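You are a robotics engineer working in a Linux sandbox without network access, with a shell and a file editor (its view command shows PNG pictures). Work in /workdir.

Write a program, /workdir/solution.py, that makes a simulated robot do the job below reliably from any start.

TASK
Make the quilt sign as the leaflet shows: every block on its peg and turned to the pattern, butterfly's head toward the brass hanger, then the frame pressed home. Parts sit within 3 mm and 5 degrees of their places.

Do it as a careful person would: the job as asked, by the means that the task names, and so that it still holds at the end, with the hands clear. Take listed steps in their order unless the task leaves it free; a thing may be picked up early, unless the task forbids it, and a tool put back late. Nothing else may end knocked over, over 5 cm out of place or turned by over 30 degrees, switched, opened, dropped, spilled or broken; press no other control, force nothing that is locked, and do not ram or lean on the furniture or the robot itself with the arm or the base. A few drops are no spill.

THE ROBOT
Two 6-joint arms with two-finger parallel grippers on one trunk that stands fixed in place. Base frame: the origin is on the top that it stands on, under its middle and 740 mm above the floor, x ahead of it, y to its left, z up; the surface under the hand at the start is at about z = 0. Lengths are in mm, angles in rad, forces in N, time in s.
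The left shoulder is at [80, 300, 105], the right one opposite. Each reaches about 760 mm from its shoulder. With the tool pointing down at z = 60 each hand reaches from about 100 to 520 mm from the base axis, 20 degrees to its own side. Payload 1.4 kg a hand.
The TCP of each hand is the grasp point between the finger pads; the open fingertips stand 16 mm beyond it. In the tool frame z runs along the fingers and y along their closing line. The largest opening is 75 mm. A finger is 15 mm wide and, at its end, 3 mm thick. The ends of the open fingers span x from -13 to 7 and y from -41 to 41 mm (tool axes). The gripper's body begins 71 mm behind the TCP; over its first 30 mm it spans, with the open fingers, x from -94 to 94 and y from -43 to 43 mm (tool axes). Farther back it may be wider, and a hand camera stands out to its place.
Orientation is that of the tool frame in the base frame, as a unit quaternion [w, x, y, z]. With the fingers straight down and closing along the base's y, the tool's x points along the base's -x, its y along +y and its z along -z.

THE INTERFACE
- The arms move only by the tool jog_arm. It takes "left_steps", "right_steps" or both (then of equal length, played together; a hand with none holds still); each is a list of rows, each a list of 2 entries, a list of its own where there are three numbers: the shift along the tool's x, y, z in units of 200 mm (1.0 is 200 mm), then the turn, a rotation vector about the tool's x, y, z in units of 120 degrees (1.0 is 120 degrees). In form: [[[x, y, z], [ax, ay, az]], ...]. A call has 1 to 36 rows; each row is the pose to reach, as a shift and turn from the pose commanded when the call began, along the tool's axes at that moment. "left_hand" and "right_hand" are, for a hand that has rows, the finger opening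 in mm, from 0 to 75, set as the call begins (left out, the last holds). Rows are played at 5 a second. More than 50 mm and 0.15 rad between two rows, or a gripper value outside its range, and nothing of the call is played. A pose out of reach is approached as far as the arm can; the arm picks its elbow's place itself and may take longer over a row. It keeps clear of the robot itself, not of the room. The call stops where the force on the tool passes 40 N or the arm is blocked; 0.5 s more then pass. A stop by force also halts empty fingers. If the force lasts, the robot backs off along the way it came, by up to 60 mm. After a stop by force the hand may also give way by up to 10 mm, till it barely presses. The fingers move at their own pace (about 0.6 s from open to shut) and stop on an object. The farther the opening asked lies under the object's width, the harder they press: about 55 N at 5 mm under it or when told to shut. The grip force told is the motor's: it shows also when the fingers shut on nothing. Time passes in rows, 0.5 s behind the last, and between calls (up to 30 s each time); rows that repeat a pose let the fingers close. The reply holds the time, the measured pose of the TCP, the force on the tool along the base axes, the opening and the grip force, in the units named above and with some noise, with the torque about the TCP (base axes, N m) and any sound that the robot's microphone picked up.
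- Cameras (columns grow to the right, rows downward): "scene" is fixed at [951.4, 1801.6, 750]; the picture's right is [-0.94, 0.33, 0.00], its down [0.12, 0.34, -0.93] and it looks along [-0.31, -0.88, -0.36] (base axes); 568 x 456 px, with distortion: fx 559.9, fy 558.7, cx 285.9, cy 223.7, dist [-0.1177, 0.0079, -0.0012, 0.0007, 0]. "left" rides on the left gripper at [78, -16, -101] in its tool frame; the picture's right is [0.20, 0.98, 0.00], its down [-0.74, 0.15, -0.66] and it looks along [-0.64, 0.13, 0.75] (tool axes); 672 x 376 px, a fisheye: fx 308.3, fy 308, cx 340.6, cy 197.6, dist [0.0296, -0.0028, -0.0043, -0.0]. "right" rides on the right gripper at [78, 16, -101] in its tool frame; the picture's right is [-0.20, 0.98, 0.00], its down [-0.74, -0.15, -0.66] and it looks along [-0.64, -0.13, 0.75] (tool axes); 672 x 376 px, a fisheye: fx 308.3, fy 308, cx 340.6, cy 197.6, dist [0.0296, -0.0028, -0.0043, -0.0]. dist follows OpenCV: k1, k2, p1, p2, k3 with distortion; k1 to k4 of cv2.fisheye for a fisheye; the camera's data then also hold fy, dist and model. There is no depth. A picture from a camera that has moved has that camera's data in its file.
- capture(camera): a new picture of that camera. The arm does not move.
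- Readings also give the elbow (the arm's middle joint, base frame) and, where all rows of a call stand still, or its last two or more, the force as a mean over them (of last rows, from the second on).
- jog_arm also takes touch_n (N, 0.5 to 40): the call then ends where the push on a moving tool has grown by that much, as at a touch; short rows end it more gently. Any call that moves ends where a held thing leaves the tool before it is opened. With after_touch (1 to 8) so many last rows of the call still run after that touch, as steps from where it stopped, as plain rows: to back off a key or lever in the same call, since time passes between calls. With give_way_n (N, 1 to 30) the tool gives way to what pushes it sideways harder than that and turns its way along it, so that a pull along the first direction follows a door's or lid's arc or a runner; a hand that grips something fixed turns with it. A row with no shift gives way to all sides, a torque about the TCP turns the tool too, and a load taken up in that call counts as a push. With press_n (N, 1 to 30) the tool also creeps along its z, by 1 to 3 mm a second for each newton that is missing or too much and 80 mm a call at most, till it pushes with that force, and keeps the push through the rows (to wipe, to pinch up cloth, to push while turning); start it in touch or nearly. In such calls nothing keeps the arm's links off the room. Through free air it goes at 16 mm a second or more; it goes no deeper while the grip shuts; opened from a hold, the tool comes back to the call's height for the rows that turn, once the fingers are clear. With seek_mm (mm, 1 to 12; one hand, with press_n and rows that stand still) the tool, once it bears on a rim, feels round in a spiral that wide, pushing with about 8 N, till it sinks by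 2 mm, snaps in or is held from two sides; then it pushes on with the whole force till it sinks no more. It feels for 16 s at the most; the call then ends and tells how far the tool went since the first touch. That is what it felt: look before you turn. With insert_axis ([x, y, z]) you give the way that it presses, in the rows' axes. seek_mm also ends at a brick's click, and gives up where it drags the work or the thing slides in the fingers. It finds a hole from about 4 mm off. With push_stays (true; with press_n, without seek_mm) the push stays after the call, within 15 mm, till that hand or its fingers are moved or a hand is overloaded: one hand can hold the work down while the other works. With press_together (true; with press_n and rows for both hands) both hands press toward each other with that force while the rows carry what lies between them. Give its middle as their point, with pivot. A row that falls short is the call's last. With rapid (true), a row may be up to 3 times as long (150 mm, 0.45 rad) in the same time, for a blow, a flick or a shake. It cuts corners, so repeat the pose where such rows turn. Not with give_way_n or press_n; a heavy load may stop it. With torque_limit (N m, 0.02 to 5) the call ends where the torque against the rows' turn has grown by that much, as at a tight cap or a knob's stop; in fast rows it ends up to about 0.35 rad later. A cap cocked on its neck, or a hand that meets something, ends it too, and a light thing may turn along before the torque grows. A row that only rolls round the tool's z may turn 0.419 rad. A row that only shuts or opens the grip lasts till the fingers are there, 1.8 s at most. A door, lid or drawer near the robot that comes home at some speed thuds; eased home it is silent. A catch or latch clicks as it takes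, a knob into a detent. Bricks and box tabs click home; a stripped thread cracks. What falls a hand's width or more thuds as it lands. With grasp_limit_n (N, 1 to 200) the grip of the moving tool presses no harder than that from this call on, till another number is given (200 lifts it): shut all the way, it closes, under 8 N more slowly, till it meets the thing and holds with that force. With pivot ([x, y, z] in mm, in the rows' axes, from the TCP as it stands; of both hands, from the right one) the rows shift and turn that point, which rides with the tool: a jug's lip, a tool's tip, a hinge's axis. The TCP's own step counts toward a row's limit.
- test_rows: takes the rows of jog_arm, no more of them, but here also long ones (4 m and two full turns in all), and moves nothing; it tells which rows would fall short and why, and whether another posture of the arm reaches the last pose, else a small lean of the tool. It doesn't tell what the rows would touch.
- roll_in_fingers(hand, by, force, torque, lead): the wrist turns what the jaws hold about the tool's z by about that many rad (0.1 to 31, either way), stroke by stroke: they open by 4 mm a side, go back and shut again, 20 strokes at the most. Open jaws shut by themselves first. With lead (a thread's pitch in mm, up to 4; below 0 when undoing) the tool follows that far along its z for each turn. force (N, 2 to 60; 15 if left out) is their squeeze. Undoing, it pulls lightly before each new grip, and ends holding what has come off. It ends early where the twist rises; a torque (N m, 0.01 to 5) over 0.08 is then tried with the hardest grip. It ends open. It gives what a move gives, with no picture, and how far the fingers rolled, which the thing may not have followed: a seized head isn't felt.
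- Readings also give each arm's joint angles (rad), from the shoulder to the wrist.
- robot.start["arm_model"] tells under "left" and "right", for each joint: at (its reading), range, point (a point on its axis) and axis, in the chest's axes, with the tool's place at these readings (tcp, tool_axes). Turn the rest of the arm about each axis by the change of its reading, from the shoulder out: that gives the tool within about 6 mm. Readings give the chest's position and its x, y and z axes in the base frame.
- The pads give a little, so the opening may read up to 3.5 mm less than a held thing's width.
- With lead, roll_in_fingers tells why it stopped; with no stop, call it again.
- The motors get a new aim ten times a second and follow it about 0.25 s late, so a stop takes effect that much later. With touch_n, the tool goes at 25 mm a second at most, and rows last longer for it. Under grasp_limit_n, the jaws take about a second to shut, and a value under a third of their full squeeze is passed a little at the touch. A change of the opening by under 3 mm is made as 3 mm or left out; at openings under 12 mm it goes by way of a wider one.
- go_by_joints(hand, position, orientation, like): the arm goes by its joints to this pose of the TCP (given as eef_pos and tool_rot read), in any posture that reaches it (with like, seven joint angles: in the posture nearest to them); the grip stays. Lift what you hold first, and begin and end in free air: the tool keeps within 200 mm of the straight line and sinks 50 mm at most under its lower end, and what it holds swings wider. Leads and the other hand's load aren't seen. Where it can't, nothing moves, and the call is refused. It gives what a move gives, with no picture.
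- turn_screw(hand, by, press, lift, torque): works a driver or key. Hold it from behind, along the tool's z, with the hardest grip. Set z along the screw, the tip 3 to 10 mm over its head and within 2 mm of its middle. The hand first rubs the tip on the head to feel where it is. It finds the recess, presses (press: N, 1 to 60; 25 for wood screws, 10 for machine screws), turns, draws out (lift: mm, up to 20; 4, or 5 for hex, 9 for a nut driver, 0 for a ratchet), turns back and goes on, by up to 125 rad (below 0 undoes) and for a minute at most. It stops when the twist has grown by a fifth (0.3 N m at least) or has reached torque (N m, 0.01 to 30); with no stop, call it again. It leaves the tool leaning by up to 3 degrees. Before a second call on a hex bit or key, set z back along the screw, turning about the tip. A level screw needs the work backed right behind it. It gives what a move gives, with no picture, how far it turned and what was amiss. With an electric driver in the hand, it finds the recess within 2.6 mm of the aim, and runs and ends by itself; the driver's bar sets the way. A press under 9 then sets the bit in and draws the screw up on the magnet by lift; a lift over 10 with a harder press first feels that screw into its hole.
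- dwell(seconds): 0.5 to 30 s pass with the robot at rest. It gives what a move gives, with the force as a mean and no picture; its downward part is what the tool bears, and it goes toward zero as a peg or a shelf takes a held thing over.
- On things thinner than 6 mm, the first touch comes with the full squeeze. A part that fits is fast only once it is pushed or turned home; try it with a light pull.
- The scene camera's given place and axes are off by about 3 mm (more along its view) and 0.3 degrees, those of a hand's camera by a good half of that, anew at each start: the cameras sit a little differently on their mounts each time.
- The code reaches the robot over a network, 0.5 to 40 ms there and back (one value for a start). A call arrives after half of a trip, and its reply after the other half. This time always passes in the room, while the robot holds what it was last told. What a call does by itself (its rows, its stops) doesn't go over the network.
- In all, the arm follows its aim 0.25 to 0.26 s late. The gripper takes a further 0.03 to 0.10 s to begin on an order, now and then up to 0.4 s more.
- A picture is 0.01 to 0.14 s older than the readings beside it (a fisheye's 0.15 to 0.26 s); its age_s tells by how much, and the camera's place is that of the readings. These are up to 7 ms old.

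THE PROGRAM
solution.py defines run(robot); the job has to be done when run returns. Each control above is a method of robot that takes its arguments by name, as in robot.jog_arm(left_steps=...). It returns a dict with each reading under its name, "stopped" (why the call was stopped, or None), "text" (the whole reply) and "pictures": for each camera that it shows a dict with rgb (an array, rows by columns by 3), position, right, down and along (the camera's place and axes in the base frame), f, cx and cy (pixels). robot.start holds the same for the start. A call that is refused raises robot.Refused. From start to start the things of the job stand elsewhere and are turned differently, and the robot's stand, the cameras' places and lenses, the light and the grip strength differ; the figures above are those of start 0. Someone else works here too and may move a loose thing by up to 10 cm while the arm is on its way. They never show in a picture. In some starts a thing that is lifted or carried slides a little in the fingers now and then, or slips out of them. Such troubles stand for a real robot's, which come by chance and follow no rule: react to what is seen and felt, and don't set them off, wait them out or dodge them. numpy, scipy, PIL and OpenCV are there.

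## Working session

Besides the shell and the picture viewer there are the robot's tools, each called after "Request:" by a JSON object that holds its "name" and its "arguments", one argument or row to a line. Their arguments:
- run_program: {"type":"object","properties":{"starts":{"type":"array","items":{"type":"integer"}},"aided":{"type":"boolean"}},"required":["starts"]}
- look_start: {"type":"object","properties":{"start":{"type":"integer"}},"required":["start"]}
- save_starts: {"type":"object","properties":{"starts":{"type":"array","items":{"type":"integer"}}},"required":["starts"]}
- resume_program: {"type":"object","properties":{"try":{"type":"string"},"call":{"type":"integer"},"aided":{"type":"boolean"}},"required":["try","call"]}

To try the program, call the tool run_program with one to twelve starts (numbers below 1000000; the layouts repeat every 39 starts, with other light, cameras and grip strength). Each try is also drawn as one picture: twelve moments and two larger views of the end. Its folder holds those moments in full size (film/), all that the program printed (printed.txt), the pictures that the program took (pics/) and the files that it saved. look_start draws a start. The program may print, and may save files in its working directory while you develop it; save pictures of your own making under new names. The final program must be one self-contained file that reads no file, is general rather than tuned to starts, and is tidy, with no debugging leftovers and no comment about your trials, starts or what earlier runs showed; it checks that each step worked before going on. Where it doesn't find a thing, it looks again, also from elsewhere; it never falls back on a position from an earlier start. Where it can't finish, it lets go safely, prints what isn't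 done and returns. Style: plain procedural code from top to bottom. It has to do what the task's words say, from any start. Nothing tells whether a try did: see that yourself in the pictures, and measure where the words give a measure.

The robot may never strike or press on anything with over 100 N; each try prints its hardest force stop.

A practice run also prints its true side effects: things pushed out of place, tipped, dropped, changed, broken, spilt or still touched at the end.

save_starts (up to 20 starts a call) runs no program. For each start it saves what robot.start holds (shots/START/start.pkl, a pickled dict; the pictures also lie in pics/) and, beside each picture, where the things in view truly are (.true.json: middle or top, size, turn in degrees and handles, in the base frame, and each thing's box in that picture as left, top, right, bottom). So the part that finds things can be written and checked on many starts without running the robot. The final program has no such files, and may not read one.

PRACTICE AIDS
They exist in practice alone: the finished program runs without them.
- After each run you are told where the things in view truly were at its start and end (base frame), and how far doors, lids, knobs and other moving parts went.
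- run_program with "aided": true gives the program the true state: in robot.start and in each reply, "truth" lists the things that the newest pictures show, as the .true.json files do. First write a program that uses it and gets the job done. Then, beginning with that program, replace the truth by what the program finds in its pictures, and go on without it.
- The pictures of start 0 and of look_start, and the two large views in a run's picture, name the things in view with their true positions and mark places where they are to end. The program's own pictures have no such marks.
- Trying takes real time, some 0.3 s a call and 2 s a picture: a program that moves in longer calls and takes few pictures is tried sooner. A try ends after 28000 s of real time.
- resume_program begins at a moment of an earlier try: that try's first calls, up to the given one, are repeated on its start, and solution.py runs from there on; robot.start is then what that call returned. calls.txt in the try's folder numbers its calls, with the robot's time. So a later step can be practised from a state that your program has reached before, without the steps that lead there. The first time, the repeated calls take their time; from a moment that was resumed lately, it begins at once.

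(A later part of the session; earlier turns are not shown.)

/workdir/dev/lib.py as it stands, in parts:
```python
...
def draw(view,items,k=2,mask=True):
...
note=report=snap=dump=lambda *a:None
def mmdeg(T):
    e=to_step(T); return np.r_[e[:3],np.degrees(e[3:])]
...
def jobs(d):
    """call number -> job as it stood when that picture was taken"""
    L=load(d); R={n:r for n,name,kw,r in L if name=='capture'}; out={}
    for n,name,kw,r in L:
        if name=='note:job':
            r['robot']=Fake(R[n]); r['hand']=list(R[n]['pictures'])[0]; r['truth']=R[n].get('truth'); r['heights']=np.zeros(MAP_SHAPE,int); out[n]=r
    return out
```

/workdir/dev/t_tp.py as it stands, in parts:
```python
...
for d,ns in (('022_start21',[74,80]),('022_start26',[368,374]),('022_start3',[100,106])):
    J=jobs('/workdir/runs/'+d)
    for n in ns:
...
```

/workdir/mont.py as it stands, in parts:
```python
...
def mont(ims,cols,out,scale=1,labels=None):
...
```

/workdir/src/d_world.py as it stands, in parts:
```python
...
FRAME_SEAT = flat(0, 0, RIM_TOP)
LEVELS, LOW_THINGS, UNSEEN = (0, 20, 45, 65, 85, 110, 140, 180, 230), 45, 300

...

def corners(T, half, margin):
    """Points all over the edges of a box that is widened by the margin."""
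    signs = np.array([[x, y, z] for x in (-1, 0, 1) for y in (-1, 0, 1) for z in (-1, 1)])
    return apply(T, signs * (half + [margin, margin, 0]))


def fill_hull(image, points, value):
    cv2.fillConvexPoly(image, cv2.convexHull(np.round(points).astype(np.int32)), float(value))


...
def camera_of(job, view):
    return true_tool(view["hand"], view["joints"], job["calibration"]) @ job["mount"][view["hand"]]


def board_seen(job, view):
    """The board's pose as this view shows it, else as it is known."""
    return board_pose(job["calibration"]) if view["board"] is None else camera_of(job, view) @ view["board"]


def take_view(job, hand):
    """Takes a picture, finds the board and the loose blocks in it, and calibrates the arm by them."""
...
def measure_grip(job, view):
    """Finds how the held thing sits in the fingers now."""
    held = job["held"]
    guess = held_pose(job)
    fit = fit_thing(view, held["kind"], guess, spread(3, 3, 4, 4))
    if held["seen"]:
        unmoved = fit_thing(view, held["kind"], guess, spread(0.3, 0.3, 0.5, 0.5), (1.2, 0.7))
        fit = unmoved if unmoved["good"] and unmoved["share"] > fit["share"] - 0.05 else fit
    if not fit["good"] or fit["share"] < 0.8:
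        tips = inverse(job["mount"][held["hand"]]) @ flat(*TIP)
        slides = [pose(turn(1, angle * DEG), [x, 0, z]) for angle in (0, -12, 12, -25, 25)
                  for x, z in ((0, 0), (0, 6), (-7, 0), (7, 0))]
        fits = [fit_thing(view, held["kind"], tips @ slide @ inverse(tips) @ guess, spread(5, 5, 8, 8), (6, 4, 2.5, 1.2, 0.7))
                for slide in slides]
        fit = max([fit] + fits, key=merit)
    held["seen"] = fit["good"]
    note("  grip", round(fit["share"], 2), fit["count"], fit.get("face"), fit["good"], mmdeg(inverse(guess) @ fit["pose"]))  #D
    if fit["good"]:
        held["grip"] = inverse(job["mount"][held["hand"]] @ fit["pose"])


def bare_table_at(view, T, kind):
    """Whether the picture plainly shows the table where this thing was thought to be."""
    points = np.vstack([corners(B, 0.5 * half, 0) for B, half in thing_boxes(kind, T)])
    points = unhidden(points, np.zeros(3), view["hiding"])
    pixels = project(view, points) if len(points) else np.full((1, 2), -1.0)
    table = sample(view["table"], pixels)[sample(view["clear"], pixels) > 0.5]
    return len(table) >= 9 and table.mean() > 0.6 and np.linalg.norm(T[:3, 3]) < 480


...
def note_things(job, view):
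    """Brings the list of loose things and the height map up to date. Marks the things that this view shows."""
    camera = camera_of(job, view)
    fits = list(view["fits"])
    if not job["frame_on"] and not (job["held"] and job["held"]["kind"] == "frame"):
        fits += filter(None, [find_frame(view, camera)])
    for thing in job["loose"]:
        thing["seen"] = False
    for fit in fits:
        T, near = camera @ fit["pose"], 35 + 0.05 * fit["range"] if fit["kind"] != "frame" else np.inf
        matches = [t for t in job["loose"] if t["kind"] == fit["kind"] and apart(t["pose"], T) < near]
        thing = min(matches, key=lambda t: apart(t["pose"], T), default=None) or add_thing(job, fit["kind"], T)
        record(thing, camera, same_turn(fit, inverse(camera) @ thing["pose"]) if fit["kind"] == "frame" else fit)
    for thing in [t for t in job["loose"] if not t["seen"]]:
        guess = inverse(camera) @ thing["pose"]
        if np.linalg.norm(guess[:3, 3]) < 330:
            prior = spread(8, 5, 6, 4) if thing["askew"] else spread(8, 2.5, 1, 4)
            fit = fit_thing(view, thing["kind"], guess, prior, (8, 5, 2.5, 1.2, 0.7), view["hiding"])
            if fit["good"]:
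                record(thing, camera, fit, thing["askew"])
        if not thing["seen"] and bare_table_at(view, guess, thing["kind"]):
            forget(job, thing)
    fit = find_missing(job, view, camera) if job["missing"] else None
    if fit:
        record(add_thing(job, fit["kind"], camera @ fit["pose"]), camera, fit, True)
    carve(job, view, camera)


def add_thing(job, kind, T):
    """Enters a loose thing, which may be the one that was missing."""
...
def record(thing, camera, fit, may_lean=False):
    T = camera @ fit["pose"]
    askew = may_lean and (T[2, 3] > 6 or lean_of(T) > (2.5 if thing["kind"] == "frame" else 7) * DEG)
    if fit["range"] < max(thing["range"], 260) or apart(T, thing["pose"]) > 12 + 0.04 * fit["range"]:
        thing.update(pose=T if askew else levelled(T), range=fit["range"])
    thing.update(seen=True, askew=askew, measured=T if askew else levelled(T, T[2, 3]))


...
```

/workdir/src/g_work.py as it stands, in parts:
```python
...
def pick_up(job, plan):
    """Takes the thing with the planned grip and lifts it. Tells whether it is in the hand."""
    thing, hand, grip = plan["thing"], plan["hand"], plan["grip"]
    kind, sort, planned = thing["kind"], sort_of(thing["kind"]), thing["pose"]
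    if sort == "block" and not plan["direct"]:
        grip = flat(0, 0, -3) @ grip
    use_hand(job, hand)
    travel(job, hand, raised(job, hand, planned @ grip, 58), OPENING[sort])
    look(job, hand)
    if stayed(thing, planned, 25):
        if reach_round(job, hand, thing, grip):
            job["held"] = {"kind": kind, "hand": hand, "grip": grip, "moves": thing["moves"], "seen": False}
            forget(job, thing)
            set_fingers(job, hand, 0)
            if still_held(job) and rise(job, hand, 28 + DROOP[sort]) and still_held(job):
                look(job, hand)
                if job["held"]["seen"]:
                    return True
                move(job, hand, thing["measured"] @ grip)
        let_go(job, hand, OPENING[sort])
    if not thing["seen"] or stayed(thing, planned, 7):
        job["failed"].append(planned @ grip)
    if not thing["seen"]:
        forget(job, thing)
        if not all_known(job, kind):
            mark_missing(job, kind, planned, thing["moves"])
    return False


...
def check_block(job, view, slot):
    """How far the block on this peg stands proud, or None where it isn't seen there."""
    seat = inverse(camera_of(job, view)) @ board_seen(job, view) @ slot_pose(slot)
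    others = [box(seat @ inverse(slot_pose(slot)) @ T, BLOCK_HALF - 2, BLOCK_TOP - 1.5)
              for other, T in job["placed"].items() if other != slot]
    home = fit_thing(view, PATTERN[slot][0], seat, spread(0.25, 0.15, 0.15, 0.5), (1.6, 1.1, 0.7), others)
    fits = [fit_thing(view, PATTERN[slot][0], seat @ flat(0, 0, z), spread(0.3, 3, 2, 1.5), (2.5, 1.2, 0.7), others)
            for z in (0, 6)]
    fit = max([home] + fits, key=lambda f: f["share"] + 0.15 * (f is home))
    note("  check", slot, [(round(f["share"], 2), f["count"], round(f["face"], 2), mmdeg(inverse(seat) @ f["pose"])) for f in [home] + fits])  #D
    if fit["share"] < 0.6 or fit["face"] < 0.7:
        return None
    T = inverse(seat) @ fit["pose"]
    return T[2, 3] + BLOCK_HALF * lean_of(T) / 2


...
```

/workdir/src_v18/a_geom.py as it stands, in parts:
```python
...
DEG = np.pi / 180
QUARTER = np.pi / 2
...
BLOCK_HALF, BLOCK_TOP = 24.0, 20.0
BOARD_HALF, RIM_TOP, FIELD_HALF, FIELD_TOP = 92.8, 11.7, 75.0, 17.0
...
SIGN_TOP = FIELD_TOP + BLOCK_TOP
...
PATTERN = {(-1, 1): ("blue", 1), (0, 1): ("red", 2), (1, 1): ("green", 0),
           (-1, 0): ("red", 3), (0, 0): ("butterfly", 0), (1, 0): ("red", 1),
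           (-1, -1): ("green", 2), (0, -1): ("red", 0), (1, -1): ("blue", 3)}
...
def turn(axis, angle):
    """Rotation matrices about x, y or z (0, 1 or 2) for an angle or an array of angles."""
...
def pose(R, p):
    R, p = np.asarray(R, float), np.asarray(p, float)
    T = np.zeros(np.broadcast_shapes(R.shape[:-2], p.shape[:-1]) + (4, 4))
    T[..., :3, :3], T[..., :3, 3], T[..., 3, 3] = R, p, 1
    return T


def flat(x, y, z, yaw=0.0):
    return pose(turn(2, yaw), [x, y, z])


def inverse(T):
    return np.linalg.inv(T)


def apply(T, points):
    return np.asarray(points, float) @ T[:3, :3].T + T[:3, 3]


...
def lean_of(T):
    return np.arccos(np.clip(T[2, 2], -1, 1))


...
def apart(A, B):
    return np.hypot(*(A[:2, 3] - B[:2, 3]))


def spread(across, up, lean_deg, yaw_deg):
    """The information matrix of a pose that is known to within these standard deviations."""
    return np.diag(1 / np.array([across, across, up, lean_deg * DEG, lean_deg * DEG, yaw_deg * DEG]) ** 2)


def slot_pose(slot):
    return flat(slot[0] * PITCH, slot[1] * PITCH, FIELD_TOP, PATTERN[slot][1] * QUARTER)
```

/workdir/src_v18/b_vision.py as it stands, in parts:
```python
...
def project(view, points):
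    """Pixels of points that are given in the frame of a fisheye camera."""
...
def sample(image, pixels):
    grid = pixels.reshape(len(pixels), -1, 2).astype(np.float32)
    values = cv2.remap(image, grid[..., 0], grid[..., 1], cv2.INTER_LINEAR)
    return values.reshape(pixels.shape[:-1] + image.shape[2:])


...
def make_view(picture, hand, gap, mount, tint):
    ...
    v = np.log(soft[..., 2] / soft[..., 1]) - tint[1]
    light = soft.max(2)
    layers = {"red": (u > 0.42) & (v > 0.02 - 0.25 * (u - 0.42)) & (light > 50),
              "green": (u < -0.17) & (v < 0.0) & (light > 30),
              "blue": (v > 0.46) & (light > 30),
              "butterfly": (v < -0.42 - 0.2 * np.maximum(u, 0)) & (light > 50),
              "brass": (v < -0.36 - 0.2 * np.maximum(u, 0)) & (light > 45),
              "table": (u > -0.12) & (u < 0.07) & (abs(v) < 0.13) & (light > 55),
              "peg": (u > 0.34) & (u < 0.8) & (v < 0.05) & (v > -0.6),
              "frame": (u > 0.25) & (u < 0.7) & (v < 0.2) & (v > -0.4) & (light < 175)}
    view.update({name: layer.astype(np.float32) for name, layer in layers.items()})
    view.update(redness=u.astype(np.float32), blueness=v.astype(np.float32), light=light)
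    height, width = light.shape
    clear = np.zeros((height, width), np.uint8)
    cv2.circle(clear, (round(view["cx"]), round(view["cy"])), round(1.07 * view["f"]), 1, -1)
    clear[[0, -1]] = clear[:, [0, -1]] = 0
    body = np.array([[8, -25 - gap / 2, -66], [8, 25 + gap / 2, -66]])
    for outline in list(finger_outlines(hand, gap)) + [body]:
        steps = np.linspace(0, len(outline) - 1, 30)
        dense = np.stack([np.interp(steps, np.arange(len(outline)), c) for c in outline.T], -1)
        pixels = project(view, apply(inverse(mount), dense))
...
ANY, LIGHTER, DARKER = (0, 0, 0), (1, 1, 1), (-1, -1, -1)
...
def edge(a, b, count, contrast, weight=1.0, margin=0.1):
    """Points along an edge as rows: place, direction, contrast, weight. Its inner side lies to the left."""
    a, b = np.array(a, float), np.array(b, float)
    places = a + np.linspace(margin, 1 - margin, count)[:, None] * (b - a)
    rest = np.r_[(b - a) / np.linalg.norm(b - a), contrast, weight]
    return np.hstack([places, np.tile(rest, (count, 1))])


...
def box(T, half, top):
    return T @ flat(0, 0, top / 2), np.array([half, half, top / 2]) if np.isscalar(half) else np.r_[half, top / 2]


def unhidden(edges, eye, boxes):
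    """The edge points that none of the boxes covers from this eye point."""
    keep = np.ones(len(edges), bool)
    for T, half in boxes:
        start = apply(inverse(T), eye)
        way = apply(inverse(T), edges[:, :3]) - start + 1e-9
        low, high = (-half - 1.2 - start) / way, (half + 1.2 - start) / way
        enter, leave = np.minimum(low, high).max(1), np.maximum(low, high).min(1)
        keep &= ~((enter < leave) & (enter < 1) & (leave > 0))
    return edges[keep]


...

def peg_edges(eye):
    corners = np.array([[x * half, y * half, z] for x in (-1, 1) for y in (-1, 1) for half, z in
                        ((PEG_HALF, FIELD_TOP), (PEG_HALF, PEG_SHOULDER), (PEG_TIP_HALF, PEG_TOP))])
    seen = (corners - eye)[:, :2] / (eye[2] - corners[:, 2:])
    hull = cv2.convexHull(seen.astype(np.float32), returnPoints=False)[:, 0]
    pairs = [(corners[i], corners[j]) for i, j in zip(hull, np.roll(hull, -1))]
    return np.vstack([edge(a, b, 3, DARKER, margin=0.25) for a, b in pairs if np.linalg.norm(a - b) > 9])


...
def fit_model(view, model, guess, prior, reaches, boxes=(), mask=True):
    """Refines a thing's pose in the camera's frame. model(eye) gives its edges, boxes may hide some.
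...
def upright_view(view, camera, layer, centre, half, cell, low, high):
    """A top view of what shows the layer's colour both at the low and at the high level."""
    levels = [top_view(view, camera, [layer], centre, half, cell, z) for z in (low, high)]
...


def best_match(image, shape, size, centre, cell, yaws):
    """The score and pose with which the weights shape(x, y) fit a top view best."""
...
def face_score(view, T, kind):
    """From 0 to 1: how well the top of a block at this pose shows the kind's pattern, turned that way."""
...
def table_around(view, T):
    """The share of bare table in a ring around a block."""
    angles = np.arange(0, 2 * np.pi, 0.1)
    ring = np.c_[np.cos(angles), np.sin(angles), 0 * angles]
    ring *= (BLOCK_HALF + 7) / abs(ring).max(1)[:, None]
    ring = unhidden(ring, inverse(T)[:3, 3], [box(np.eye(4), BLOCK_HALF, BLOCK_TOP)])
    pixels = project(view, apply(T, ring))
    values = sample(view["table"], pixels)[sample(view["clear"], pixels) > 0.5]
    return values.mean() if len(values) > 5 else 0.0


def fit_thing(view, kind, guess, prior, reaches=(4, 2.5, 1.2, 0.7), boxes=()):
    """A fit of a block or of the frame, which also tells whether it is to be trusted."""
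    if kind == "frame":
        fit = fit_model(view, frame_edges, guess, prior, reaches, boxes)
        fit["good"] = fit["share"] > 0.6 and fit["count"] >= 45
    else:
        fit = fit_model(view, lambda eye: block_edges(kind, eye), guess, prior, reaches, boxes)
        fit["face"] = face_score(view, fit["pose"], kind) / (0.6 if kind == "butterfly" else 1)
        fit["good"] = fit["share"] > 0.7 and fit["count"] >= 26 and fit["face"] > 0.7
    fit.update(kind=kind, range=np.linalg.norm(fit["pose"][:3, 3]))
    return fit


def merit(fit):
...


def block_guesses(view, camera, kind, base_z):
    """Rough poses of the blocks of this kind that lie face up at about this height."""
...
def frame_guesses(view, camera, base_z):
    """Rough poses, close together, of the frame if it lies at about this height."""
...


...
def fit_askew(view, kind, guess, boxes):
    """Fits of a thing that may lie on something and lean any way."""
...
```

View /workdir/v/a.png

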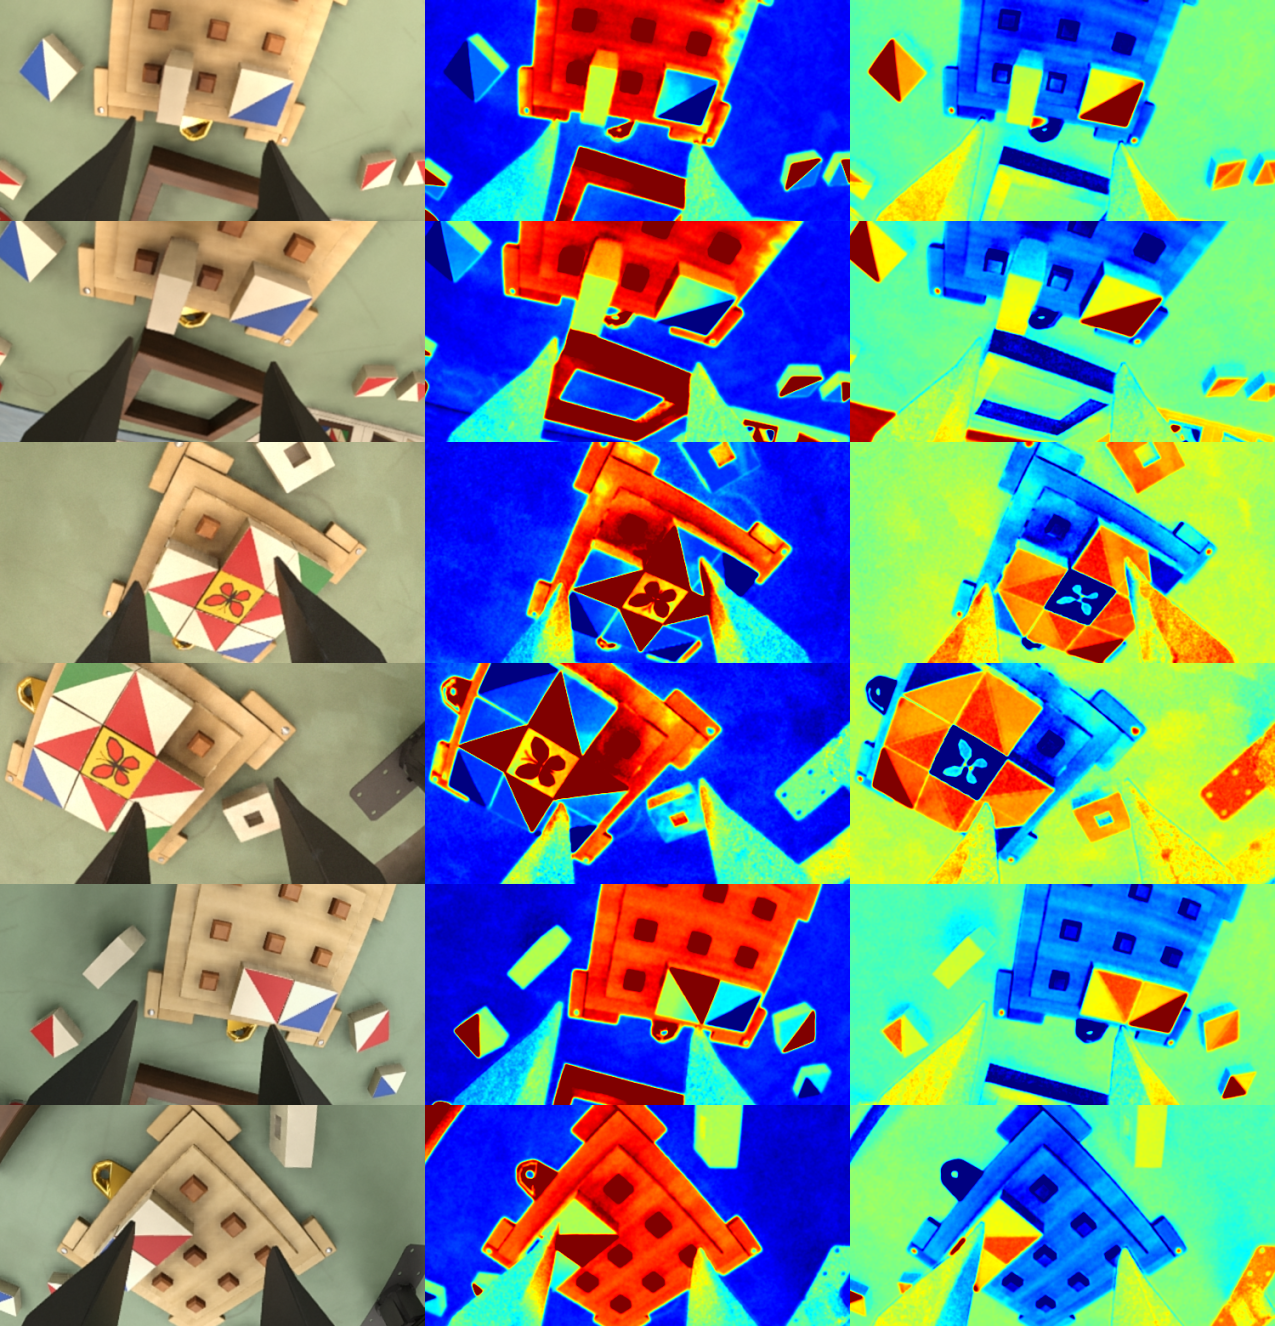

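```bash
cd /workdir && cp -r src src_v22 && python3 - <<'EOF'
import re
def sub(f, a, b, n=1):
    s=open(f).read(); assert s.count(a)>=1, (f,a); assert n is None or s.count(a)==n,(f,a,s.count(a)); open(f,'w').write(s.replace(a,b))
V='src/b_vision.py'
sub(V,'''              "peg": (u > 0.34)''','''              "cream": (u + v > 0.12) & (u < 0.27) & (v > -0.04) & (light > 85),
              "peg": (u > 0.34)''')
sub(V,'''    view.update(redness=u.astype(np.float32), blueness=v.astype(np.float32), light=light)
''','''    view["body"] = np.max([view[name] for name in ("cream", "red", "green", "blue", "butterfly")], 0)
    view["light"] = light
    view.update(redness=u.astype(np.float32), blueness=v.astype(np.float32))  #D
''')
sub(V,'''def peg_edges(eye):''','''def body_edges(eye):
    """The edges of a block's body that show from this eye point, whichever way up it lies."""
    T, half = box(np.eye(4), BLOCK_HALF, BLOCK_TOP)
    parts = [np.zeros((0, 10))]
    for axis in range(3):
        for signs in np.roll([[0, -1, -1], [0, -1, 1], [0, 1, -1], [0, 1, 1]], axis, 1):
            faces = (signs * (eye - T[:3, 3]) > half).sum()
            middle, way = T[:3, 3] + signs * half, np.eye(3)[axis] * half
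            parts += [edge(middle - way, middle + way, int(half[axis] / 2.5), ANY, 1 / faces ** 2)] if faces else []
    return np.vstack(parts)


def peg_edges(eye):''')
sub(V,'''def fit_thing(view, kind, guess, prior, reaches=(4, 2.5, 1.2, 0.7), boxes=()):
    """A fit of a block or of the frame, which also tells whether it is to be trusted."""
    if kind == "frame":
        fit = fit_model(view, frame_edges, guess, prior, reaches, boxes)
        fit["good"] = fit["share"] > 0.6 and fit["count"] >= 45
''','''def layer_at(view, layer, points, boxes=()):
    """A layer's values at those of the points, in the camera's frame, that are in sight."""
    points = unhidden(points, np.zeros(3), boxes)
    pixels = project(view, points) if len(points) else np.full((1, 2), -1.0)
    return sample(view[layer], pixels)[sample(view["clear"], pixels) > 0.5]


def fit_thing(view, kind, guess, prior, reaches=(4, 2.5, 1.2, 0.7), boxes=()):
    """A fit of the frame, of a block by its pattern or of a block's mere body, which also tells whether it is to be trusted."""
    if kind == "frame":
        fit = fit_model(view, frame_edges, guess, prior, reaches, boxes)
        fit["good"] = fit["share"] > 0.6 and fit["count"] >= 45
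    elif kind == "body":
        fit = fit_model(view, body_edges, guess, prior, reaches, boxes)
        coloured = layer_at(view, "body", corners(*box(fit["pose"] @ flat(0, 0, 3), BLOCK_HALF - 5, BLOCK_TOP - 6), 0), boxes)
        fit["fill"] = coloured.sum() / max(len(coloured), 1)  #D
        fit["good"] = fit["share"] > 0.75 and fit["count"] >= 32 and coloured.sum() > 0.7 * max(len(coloured), 10)
''')
sub(V,'''def unhidden(edges, eye, boxes):''','''def corners(T, half, margin):
    """Points all over the edges of a box that is widened by the margin."""
    signs = np.array([[x, y, z] for x in (-1, 0, 1) for y in (-1, 0, 1) for z in (-1, 1)])
    return apply(T, signs * (half + [margin, margin, 0]))


def unhidden(edges, eye, boxes):''')
sub(V,'''    ring = unhidden(ring, inverse(T)[:3, 3], [box(np.eye(4), BLOCK_HALF, BLOCK_TOP)])
    pixels = project(view, apply(T, ring))
    values = sample(view["table"], pixels)[sample(view["clear"], pixels) > 0.5]
''','''    values = layer_at(view, "table", apply(T, ring), [box(T, BLOCK_HALF, BLOCK_TOP)])
''')
open(V,'a').write('''

def toppled_guesses(view, camera, near):
    """Rough poses of a block that stands on edge, lies on its face or leans, where the view shows a block's colours."""
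    guesses = []
    for half, height, leans in ((BLOCK_TOP / 2, 2 * BLOCK_HALF, [(0, 90), (0, 60), (0, 120)]),
                                (BLOCK_HALF, BLOCK_TOP, [(0, 180), (0, 150), (0, 210), (1, 150), (1, 210)])):
        beyond = lambda x, y: np.maximum(abs(x) - BLOCK_HALF, abs(y) - half)
        shape = lambda x, y: np.where(beyond(x, y) < 0, 1.0, -0.5 * (beyond(x, y) < 8))
        for z in (0, FIELD_TOP + 4, SIGN_TOP):
            image = upright_view(view, camera, "body", near, 220, 3, z + 2, z + height - 2)
            score, T = best_match(image, shape, 45, near, 3, np.arange(0, 180, 6) * DEG)
            guesses += [T @ pose(turn(axis, lean * DEG), [0, 0, z + height / 2]) @ flat(0, 0, -BLOCK_TOP / 2)
                        for axis, lean in leans if score > 0.3]
    return guesses


def painted_side_up(view, fit, kind):
    """Turns the fit of a block's body over where its paint says so. It isn't trusted unless a broad side is in sight."""
    over = pose(turn(0, np.pi), [0, 0, BLOCK_TOP])
    T = max([fit["pose"], fit["pose"] @ over], key=lambda T: inverse(T)[2, 3])
    face = np.array([[x, y, BLOCK_TOP] for x in range(-18, 19, 4) for y in range(-18, 19, 4)])
    paint = layer_at(view, "red" if kind == "butterfly" else kind, apply(T, face))
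    in_sight = len(paint) > 70 and inverse(T)[2, 3] - BLOCK_TOP > 0.15 * fit["range"]
    fit["paint"] = paint.mean() if len(paint) else -1  #D
    return dict(fit, pose=T if paint.sum() > 15 else T @ over, good=fit["good"] and in_sight)
''')
W='src/d_world.py'
sub(W,'''def corners(T, half, margin):
    """Points all over the edges of a box that is widened by the margin."""
    signs = np.array([[x, y, z] for x in (-1, 0, 1) for y in (-1, 0, 1) for z in (-1, 1)])
    return apply(T, signs * (half + [margin, margin, 0]))


''','')
sub(W,'''    points = unhidden(points, np.zeros(3), view["hiding"])
    pixels = project(view, points) if len(points) else np.full((1, 2), -1.0)
    table = sample(view["table"], pixels)[sample(view["clear"], pixels) > 0.5]
''','''    table = layer_at(view, "table", points, view["hiding"])
''')
EOF
grep -n "def find_missing" -A 24 src/d_world.py
```

```text
135:def find_missing(job, view, camera):
136-    """A fit of the thing that left the fingers and may have come to lie on the sign or askew, or None."""
137-    kind, last = job["missing"]["kind"], job["missing"]["pose"]
138-    seated = [inverse(camera) @ board_seen(job, view) @ T for T in job["placed"].values()]
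139-    known = seated + [inverse(camera) @ t["measured"] for t in job["loose"] if t["kind"] == kind]
140-    unexplained = dict(view, clear=view["clear"].copy())
141-    if kind == "frame":
142-        guesses = [T for z in (15, 35) for T in frame_guesses(view, camera, z)[:1]]
143-    else:
144-        for T, slot in zip(seated, job["placed"]):
145-            if PATTERN[slot][0] == kind:
146-                paint = np.array([[1, 1, 0], [-1, 1, 0], [1, -1, 0]]) * BLOCK_HALF + [0, 0, BLOCK_TOP]
147-                fill_hull(unexplained["clear"], project(view, apply(T, paint)), 0)
148-        guesses = [T for z in (10, 33) for T in block_guesses(unexplained, camera, kind, z)]
149-    boxes = [box(T, BLOCK_HALF - 2, BLOCK_TOP - 2) for T in seated]
150-    fits = [fit for T in [last] + guesses if apart(T, last) < 200 for fit in fit_askew(view, kind, inverse(camera) @ T, boxes)]
151-    fits = [f for f in fits if f["good"] and f["share"] > 0.72 and f["range"] < 350
152-            and all(np.linalg.norm((f["pose"] - T)[:3, 3]) > 12 for T in known if kind != "frame")]
153-    note("  MISSING", kind, len(guesses), [(round(f["share"], 2), f["count"], mmdeg(camera @ f["pose"])) for f in sorted(fits, key=merit)[-2:]])  #D
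154-    return max(fits, key=merit, default=None)
155-
156-
157-def note_things(job, view):
158-    """Brings the list of loose things and the height map up to date. Marks the things that this view shows."""
159-    camera = camera_of(job, view)
```

```bash
cd /workdir && python3 - <<'EOF'
def sub(f, a, b, n=1):
    s=open(f).read(); assert s.count(a)>=1, (f,a); assert n is None or s.count(a)==n,(f,a,s.count(a)); open(f,'w').write(s.replace(a,b))
W='src/d_world.py'
s=open(W).read()
i=s.index('def find_missing'); j=s.index('def note_things')
s=s[:i]+'''def unexplained(view, known, kind):
    """The view without what the known blocks, given as kinds and poses in the camera's frame, account for."""
    rest = dict(view, clear=view["clear"].copy())
    covered, painted = np.zeros((2,) + view["clear"].shape, np.float32)
    for other, T in known:
        paint = project(view, apply(T, np.array([[1, 1, 0], [-1, 1, 0], [1, -1, 0]]) * BLOCK_HALF + [0, 0, BLOCK_TOP]))
        fill_hull(covered, project(view, corners(*box(T, BLOCK_HALF, BLOCK_TOP), 1)), 1)
        fill_hull(painted, paint, 1)
        if other == kind:
            fill_hull(rest["clear"], paint, 0)
    rest["body"] = np.where(covered, view["butterfly" if kind == "butterfly" else "cream"] * (0.4 + 0.6 * painted), view["body"])
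    return rest


def fallen_block_fits(job, view, camera, boxes):
    """Fits of the missing block: home on some peg in any turn, or else face up and askew, or toppled."""
    kind, last, B = job["missing"]["kind"], job["missing"]["pose"], inverse(camera) @ board_seen(job, view)
    seats = [B @ slot_pose(slot) @ flat(0, 0, 0, k * QUARTER) for slot in PATTERN if slot not in job["placed"] for k in range(4)]
    fits = [fit_thing(view, kind, T, ON_PEG, (1.6, 1.1, 0.7), boxes) for T in seats if face_score(view, T, kind) > 0.4]
    if any(f["good"] and f["share"] > 0.8 for f in fits):
        return fits
    known = [(PATTERN[slot][0], B @ T) for slot, T in job["placed"].items()]
    known += [(t["kind"], inverse(camera) @ t["measured"]) for t in job["loose"] if t["kind"] != "frame"]
    rest = unexplained(view, known, kind)
    for T in [last] + [T for z in (10, 33) for T in block_guesses(rest, camera, kind, z) if apart(T, last) < 200]:
        fits += fit_askew(view, kind, inverse(camera) @ T, boxes)
    for T in [last] + toppled_guesses(rest, camera, last[:2, 3]):
        fit = fit_thing(view, "body", inverse(camera) @ T, spread(10, 10, 12, 12), (9, 6, 4, 2.5, 1.2, 0.7), boxes)
        fits += [painted_side_up(view, fit, kind)] if fit["good"] else []
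    return [f for f in fits if all(np.linalg.norm(middle_of(f["pose"]) - middle_of(T)) > 15 for _, T in known)]


def find_missing(job, view, camera):
    """A fit of the thing that left the fingers and may have come to lie on the sign or askew, or None."""
    kind, last, B = job["missing"]["kind"], job["missing"]["pose"], inverse(camera) @ board_seen(job, view)
    boxes = [box(B @ T, BLOCK_HALF - 2, BLOCK_TOP - 2) for T in job["placed"].values()]
    if kind == "frame":
        guesses = [last] + [T for z in (15, 35) for T in frame_guesses(view, camera, z)[:1] if apart(T, last) < 200]
        fits = [fit for T in guesses for fit in fit_askew(view, kind, inverse(camera) @ T, boxes)]
    else:
        fits = fallen_block_fits(job, view, camera, boxes)
    job["allfits"] = fits  #D
    fits = [f for f in fits if f["good"] and f["share"] > 0.72 and f["range"] < 350]
    note("  MISSING", kind, [(f["kind"], round(f["share"], 2), f["count"], mmdeg(camera @ f["pose"])) for f in sorted(fits, key=merit)[-2:]])  #D
    return max(fits, key=lambda f: merit(f) - 0.2 * (f["kind"] == "body"), default=None)


'''+s[j:]
open(W,'w').write(s)
sub(W,'''LEVELS, LOW_THINGS''','''ON_PEG = spread(0.25, 0.15, 0.15, 0.5)
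LEVELS, LOW_THINGS''')
sub('src/g_work.py','spread(0.25, 0.15, 0.15, 0.5)','ON_PEG')
sub('src/a_geom.py','''def spread(''','''def middle_of(T):
    return apply(T, [0, 0, BLOCK_TOP / 2])


def spread(''')
sub('src/b_vision.py','if score > 0.3]\n    return guesses\n\n\ndef painted','if score > 0.2]\n    return guesses\n\n\ndef painted')
sub('src/d_world.py','''        record(add_thing(job, fit["kind"], camera @ fit["pose"]), camera, fit, True)''','''        record(add_thing(job, job["missing"]["kind"], camera @ fit["pose"]), camera, fit, True)''')
sub('src/d_world.py','''fit = fit_thing(view, thing["kind"], guess, prior''','''fit = fit_thing(view, thing["model"], guess, prior''')
sub('src/d_world.py','''thing.update(seen=True, askew=askew,''','''thing.update(seen=True, model=fit["kind"], askew=askew,''')
sub('src/d_world.py','''fit = fit_thing(view, held["kind"], guess, spread(3, 3, 4, 4))''','''fit = fit_thing(view, held["model"], guess, spread(3, 3, 4, 4))''')
sub('src/d_world.py','''unmoved = fit_thing(view, held["kind"],''','''unmoved = fit_thing(view, held["model"],''')
sub('src/d_world.py','''fits = [fit_thing(view, held["kind"], tips''','''fits = [fit_thing(view, held["model"], tips''')
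sub('src/g_work.py','''{"kind": kind, "hand": hand, "grip": grip,''','''{"kind": kind, "model": thing["model"], "hand": hand, "grip": grip,''')
EOF
cat > dev/t_fm.py <<'EOF'
from lib import *
import time
# usage: t_fm.py run first last kind
d='/workdir/runs/'+sys.argv[1]; a,b=int(sys.argv[2]),int(sys.argv[3]); kind=sys.argv[4]; J=jobs(d); ims=[]
miss=None
for n,job in J.items():
    if not a<=n<=b: continue
    miss=miss or job['missing']; job['missing']=dict(miss,kind=kind)
    if job['held']: continue
    job['loose']=[t for t in job['loose'] if not t['askew']]
    for t in job['loose']: t.setdefault('model',t['kind'])
    v=take_view(job,job['hand']); cam=camera_of(job,v); t0=time.time(); f=find_missing(job,v,cam); t0=time.time()-t0
    tr=[t for t in job['truth'] if t['name'].startswith(kind) and 'block' in t['name']]
    odd=[t for t in tr if t['tilt']>3]
    s=f"{n} {t0:.1f}s odd {[(t['centre'],t['tilt']) for t in odd]} n={len(job['allfits'])} "
    if f:
        T=cam@f['pose']; m=middle_of(T); t=min(tr,key=lambda t:np.linalg.norm(m-t['centre']))
        s+=f"{f['kind']} sh{f['share']:.2f} c{f['count']} r{f['range']:.0f} fill{f.get('fill',0):.2f} paint{f.get('paint',0):.2f} err{(m-t['centre']).round()} lean{np.degrees(lean_of(T)):.0f}/{t['tilt']}"
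    else:
        g=max(job['allfits'],key=lambda f:f['share']*(f['count']>25),default=None)
        if g: s+=f"-- {g['kind']} sh{g['share']:.2f} c{g['count']} {middle_of(cam@g['pose']).round()} paint{g.get('paint',0):.2f}"
    print(s)
    im=draw(v,[(f['pose'],body_edges)] if f else [],1,False); cv2.putText(im,str(n),(5,20),0,0.7,(0,0,255),2); ims.append(im[:280,60:620])
mont(ims[:16],4,'/workdir/v/a.png',0.7)
EOF
cd dev && python3 t_fm.py 022_start21 74 135 red; python3 t_fm.py 022_start26 368 400 blue;  python3 t_fm.py 022_start3 100 130 green; python3 t_fm.py 022_start35 236 250 butterfly
```

```text
74 0.7s odd [([302.0, 85.0, 41.0], 90)] n=9 -- body sh0.91 c44 [302.  85.  40.] paint0.00
77 0.7s odd [([302.0, 85.0, 41.0], 90)] n=8 -- red sh0.34 c26 [317.  83.  93.] paint0.00
80 0.8s odd [([302.0, 85.0, 41.0], 90)] n=6 -- red sh0.24 c16 [321. 102.  27.] paint0.00
83 0.9s odd [([302.0, 85.0, 41.0], 90)] n=10 -- red sh0.44 c30 [327. 114.  89.] paint0.00
86 0.7s odd [([302.0, 85.0, 41.0], 90)] n=9 -- red sh0.24 c18 [322. 103.  27.] paint0.00
89 0.6s odd [([302.0, 85.0, 41.0], 90)] n=9 -- red sh0.20 c12 [322. 103.  27.] paint0.00
92 0.5s odd [([302.0, 85.0, 41.0], 90)] n=13 -- body sh0.79 c42 [230. -43. -18.] paint0.00
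96 0.6s odd [([302.0, 85.0, 41.0], 90)] n=6 -- red sh0.10 c8 [286.  69.  27.] paint0.00
99 0.4s odd [([302.0, 85.0, 41.0], 90)] n=7 -- red sh0.09 c4 [286. 137.  27.] paint0.00
104 1.2s odd [([302.0, 85.0, 41.0], 90)] n=24 -- body sh0.82 c43 [232.  12. -21.] paint0.00
107 1.1s odd [([302.0, 85.0, 41.0], 90)] n=22 -- red sh0.50 c34 [262.  39.  73.] paint0.00
110 0.3s odd [([302.0, 85.0, 41.0], 90)] n=5 -- red sh0.00 c0 [316. 100.  66.] paint0.00
113 0.7s odd [([302.0, 85.0, 41.0], 90)] n=22 red sh0.73 c34 r253 fill0.00 paint0.00 err[-23. -26.  15.] lean7/90
118 0.4s odd [([302.0, 85.0, 41.0], 90)] n=10 -- red sh0.30 c17 [320. 171.  27.] paint0.00
121 0.4s odd [([302.0, 85.0, 41.0], 90)] n=11 body sh0.82 c39 r319 fill1.00 paint0.00 err[-114. -126.  -68.] lean171/90
124 0.7s odd [([302.0, 85.0, 41.0], 90)] n=21 -- red sh0.64 c41 [306.  98.  19.] paint0.00
127 0.4s odd [([302.0, 85.0, 41.0], 90)] n=11 -- red sh0.33 c23 [321. 102.  27.] paint0.00
130 0.5s odd [([302.0, 85.0, 41.0], 90)] n=8 -- red sh0.41 c26 [309. 104.  69.] paint0.00
135 1.1s odd [([302.0, 85.0, 41.0], 90)] n=23 -- red sh0.64 c39 [305. 132.  11.] paint0.00
368 0.6s odd [([166.0, -117.0, 10.0], 180)] n=14 body sh0.99 c48 r231 fill1.00 paint0.00 err[ 1.  6. -9.] lean157/180
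371 0.6s odd [([166.0, -117.0, 10.0], 180)] n=10 body sh1.00 c40 r217 fill1.00 paint0.00 err[ 0. -1. -1.] lean178/180
374 0.6s odd [([166.0, -117.0, 10.0], 180)] n=6 -- blue sh0.00 c0 [ 257. -149.   27.] paint0.00
377 0.6s odd [([166.0, -117.0, 10.0], 180)] n=13 body sh0.94 c61 r229 fill1.00 paint0.00 err[ 0. -1. -1.] lean179/180
380 0.2s odd [([166.0, -117.0, 10.0], 180)] n=5 -- blue sh0.35 c28 [ 242. -157.   83.] paint0.00
383 0.6s odd [([166.0, -117.0, 10.0], 180)] n=23 body sh0.95 c57 r273 fill1.00 paint0.00 err[ 2.  2. -9.] lean165/180
386 0.7s odd [([166.0, -117.0, 10.0], 180)] n=6 body sh0.98 c37 r281 fill0.80 paint0.00 err[1. 2. 3.] lean151/180
389 0.3s odd [([166.0, -117.0, 10.0], 180)] n=6 -- blue sh0.08 c5 [ 256. -150.   27.] paint0.00
394 0.9s odd [([166.0, -117.0, 10.0], 180)] n=6 -- blue sh0.25 c7 [ 256. -148.   28.] paint0.00
397 0.3s odd [([166.0, -117.0, 10.0], 180)] n=7 -- blue sh0.20 c11 [ 257. -148.   27.] paint0.00
400 0.3s odd [([166.0, -117.0, 10.0], 180)] n=5 -- blue sh0.00 c0 [ 252. -151.   67.] paint0.00
100 1.2s odd [([286.0, 85.0, 24.0], 90)] n=10 -- body sh1.00 c48 [286.  84.  24.] paint0.00
103 0.8s odd [([286.0, 85.0, 24.0], 90)] n=9 body sh0.94 c57 r265 fill0.81 paint0.00 err[ 0. -1. -1.] lean90/90
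106 0.6s odd [([286.0, 85.0, 24.0], 90)] n=12 body sh1.00 c36 r213 fill0.92 paint0.00 err[ 1.  0. -1.] lean90/90
109 0.5s odd [([286.0, 85.0, 24.0], 90)] n=8 -- green sh0.02 c1 [393. 243.  27.] paint0.00
112 0.5s odd [([286.0, 85.0, 24.0], 90)] n=5 -- green sh0.28 c23 [360. 110.  20.] paint0.00
115 0.6s odd [([286.0, 85.0, 24.0], 90)] n=9 -- green sh0.35 c29 [349. 124.  88.] paint0.00
118 1.2s odd [([286.0, 85.0, 24.0], 90)] n=11 -- green sh0.04 c8 [357. 139.  27.] paint0.00
121 0.5s odd [([286.0, 85.0, 24.0], 90)] n=9 -- green sh0.46 c28 [372. 148.  42.] paint0.00
124 0.7s odd [([286.0, 85.0, 24.0], 90)] n=9 -- green sh0.02 c2 [392. 243.  27.] paint0.00
129 0.6s odd [([286.0, 85.0, 24.0], 90)] n=5 -- green sh0.88 c7 [356. 139.  73.] paint0.00
236 0.0s odd [] n=1 butterfly sh0.83 c66 r243 fill0.00 paint0.00 err[ 0. -1.  1.] lean0/0
239 0.9s odd [] n=25 butterfly sh0.85 c77 r215 fill0.00 paint0.00 err[ 1. -1. -1.] lean1/0
244 0.0s odd [] n=1 butterfly sh0.87 c80 r161 fill0.00 paint0.00 err[ 0. -0. -1.] lean0/0
248 0.0s odd [] n=1 butterfly sh0.81 c77 r161 fill0.00 paint0.00 err[ 0. -2. -1.] lean0/0
```

```bash
cd /workdir/dev && python3 t_fm.py 022_start21 74 135 red >/dev/null; cp ../v/a.png ../v/b.png; python3 t_fm.py 022_start26 368 400 blue > /dev/null
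```

```text
(no output)
```

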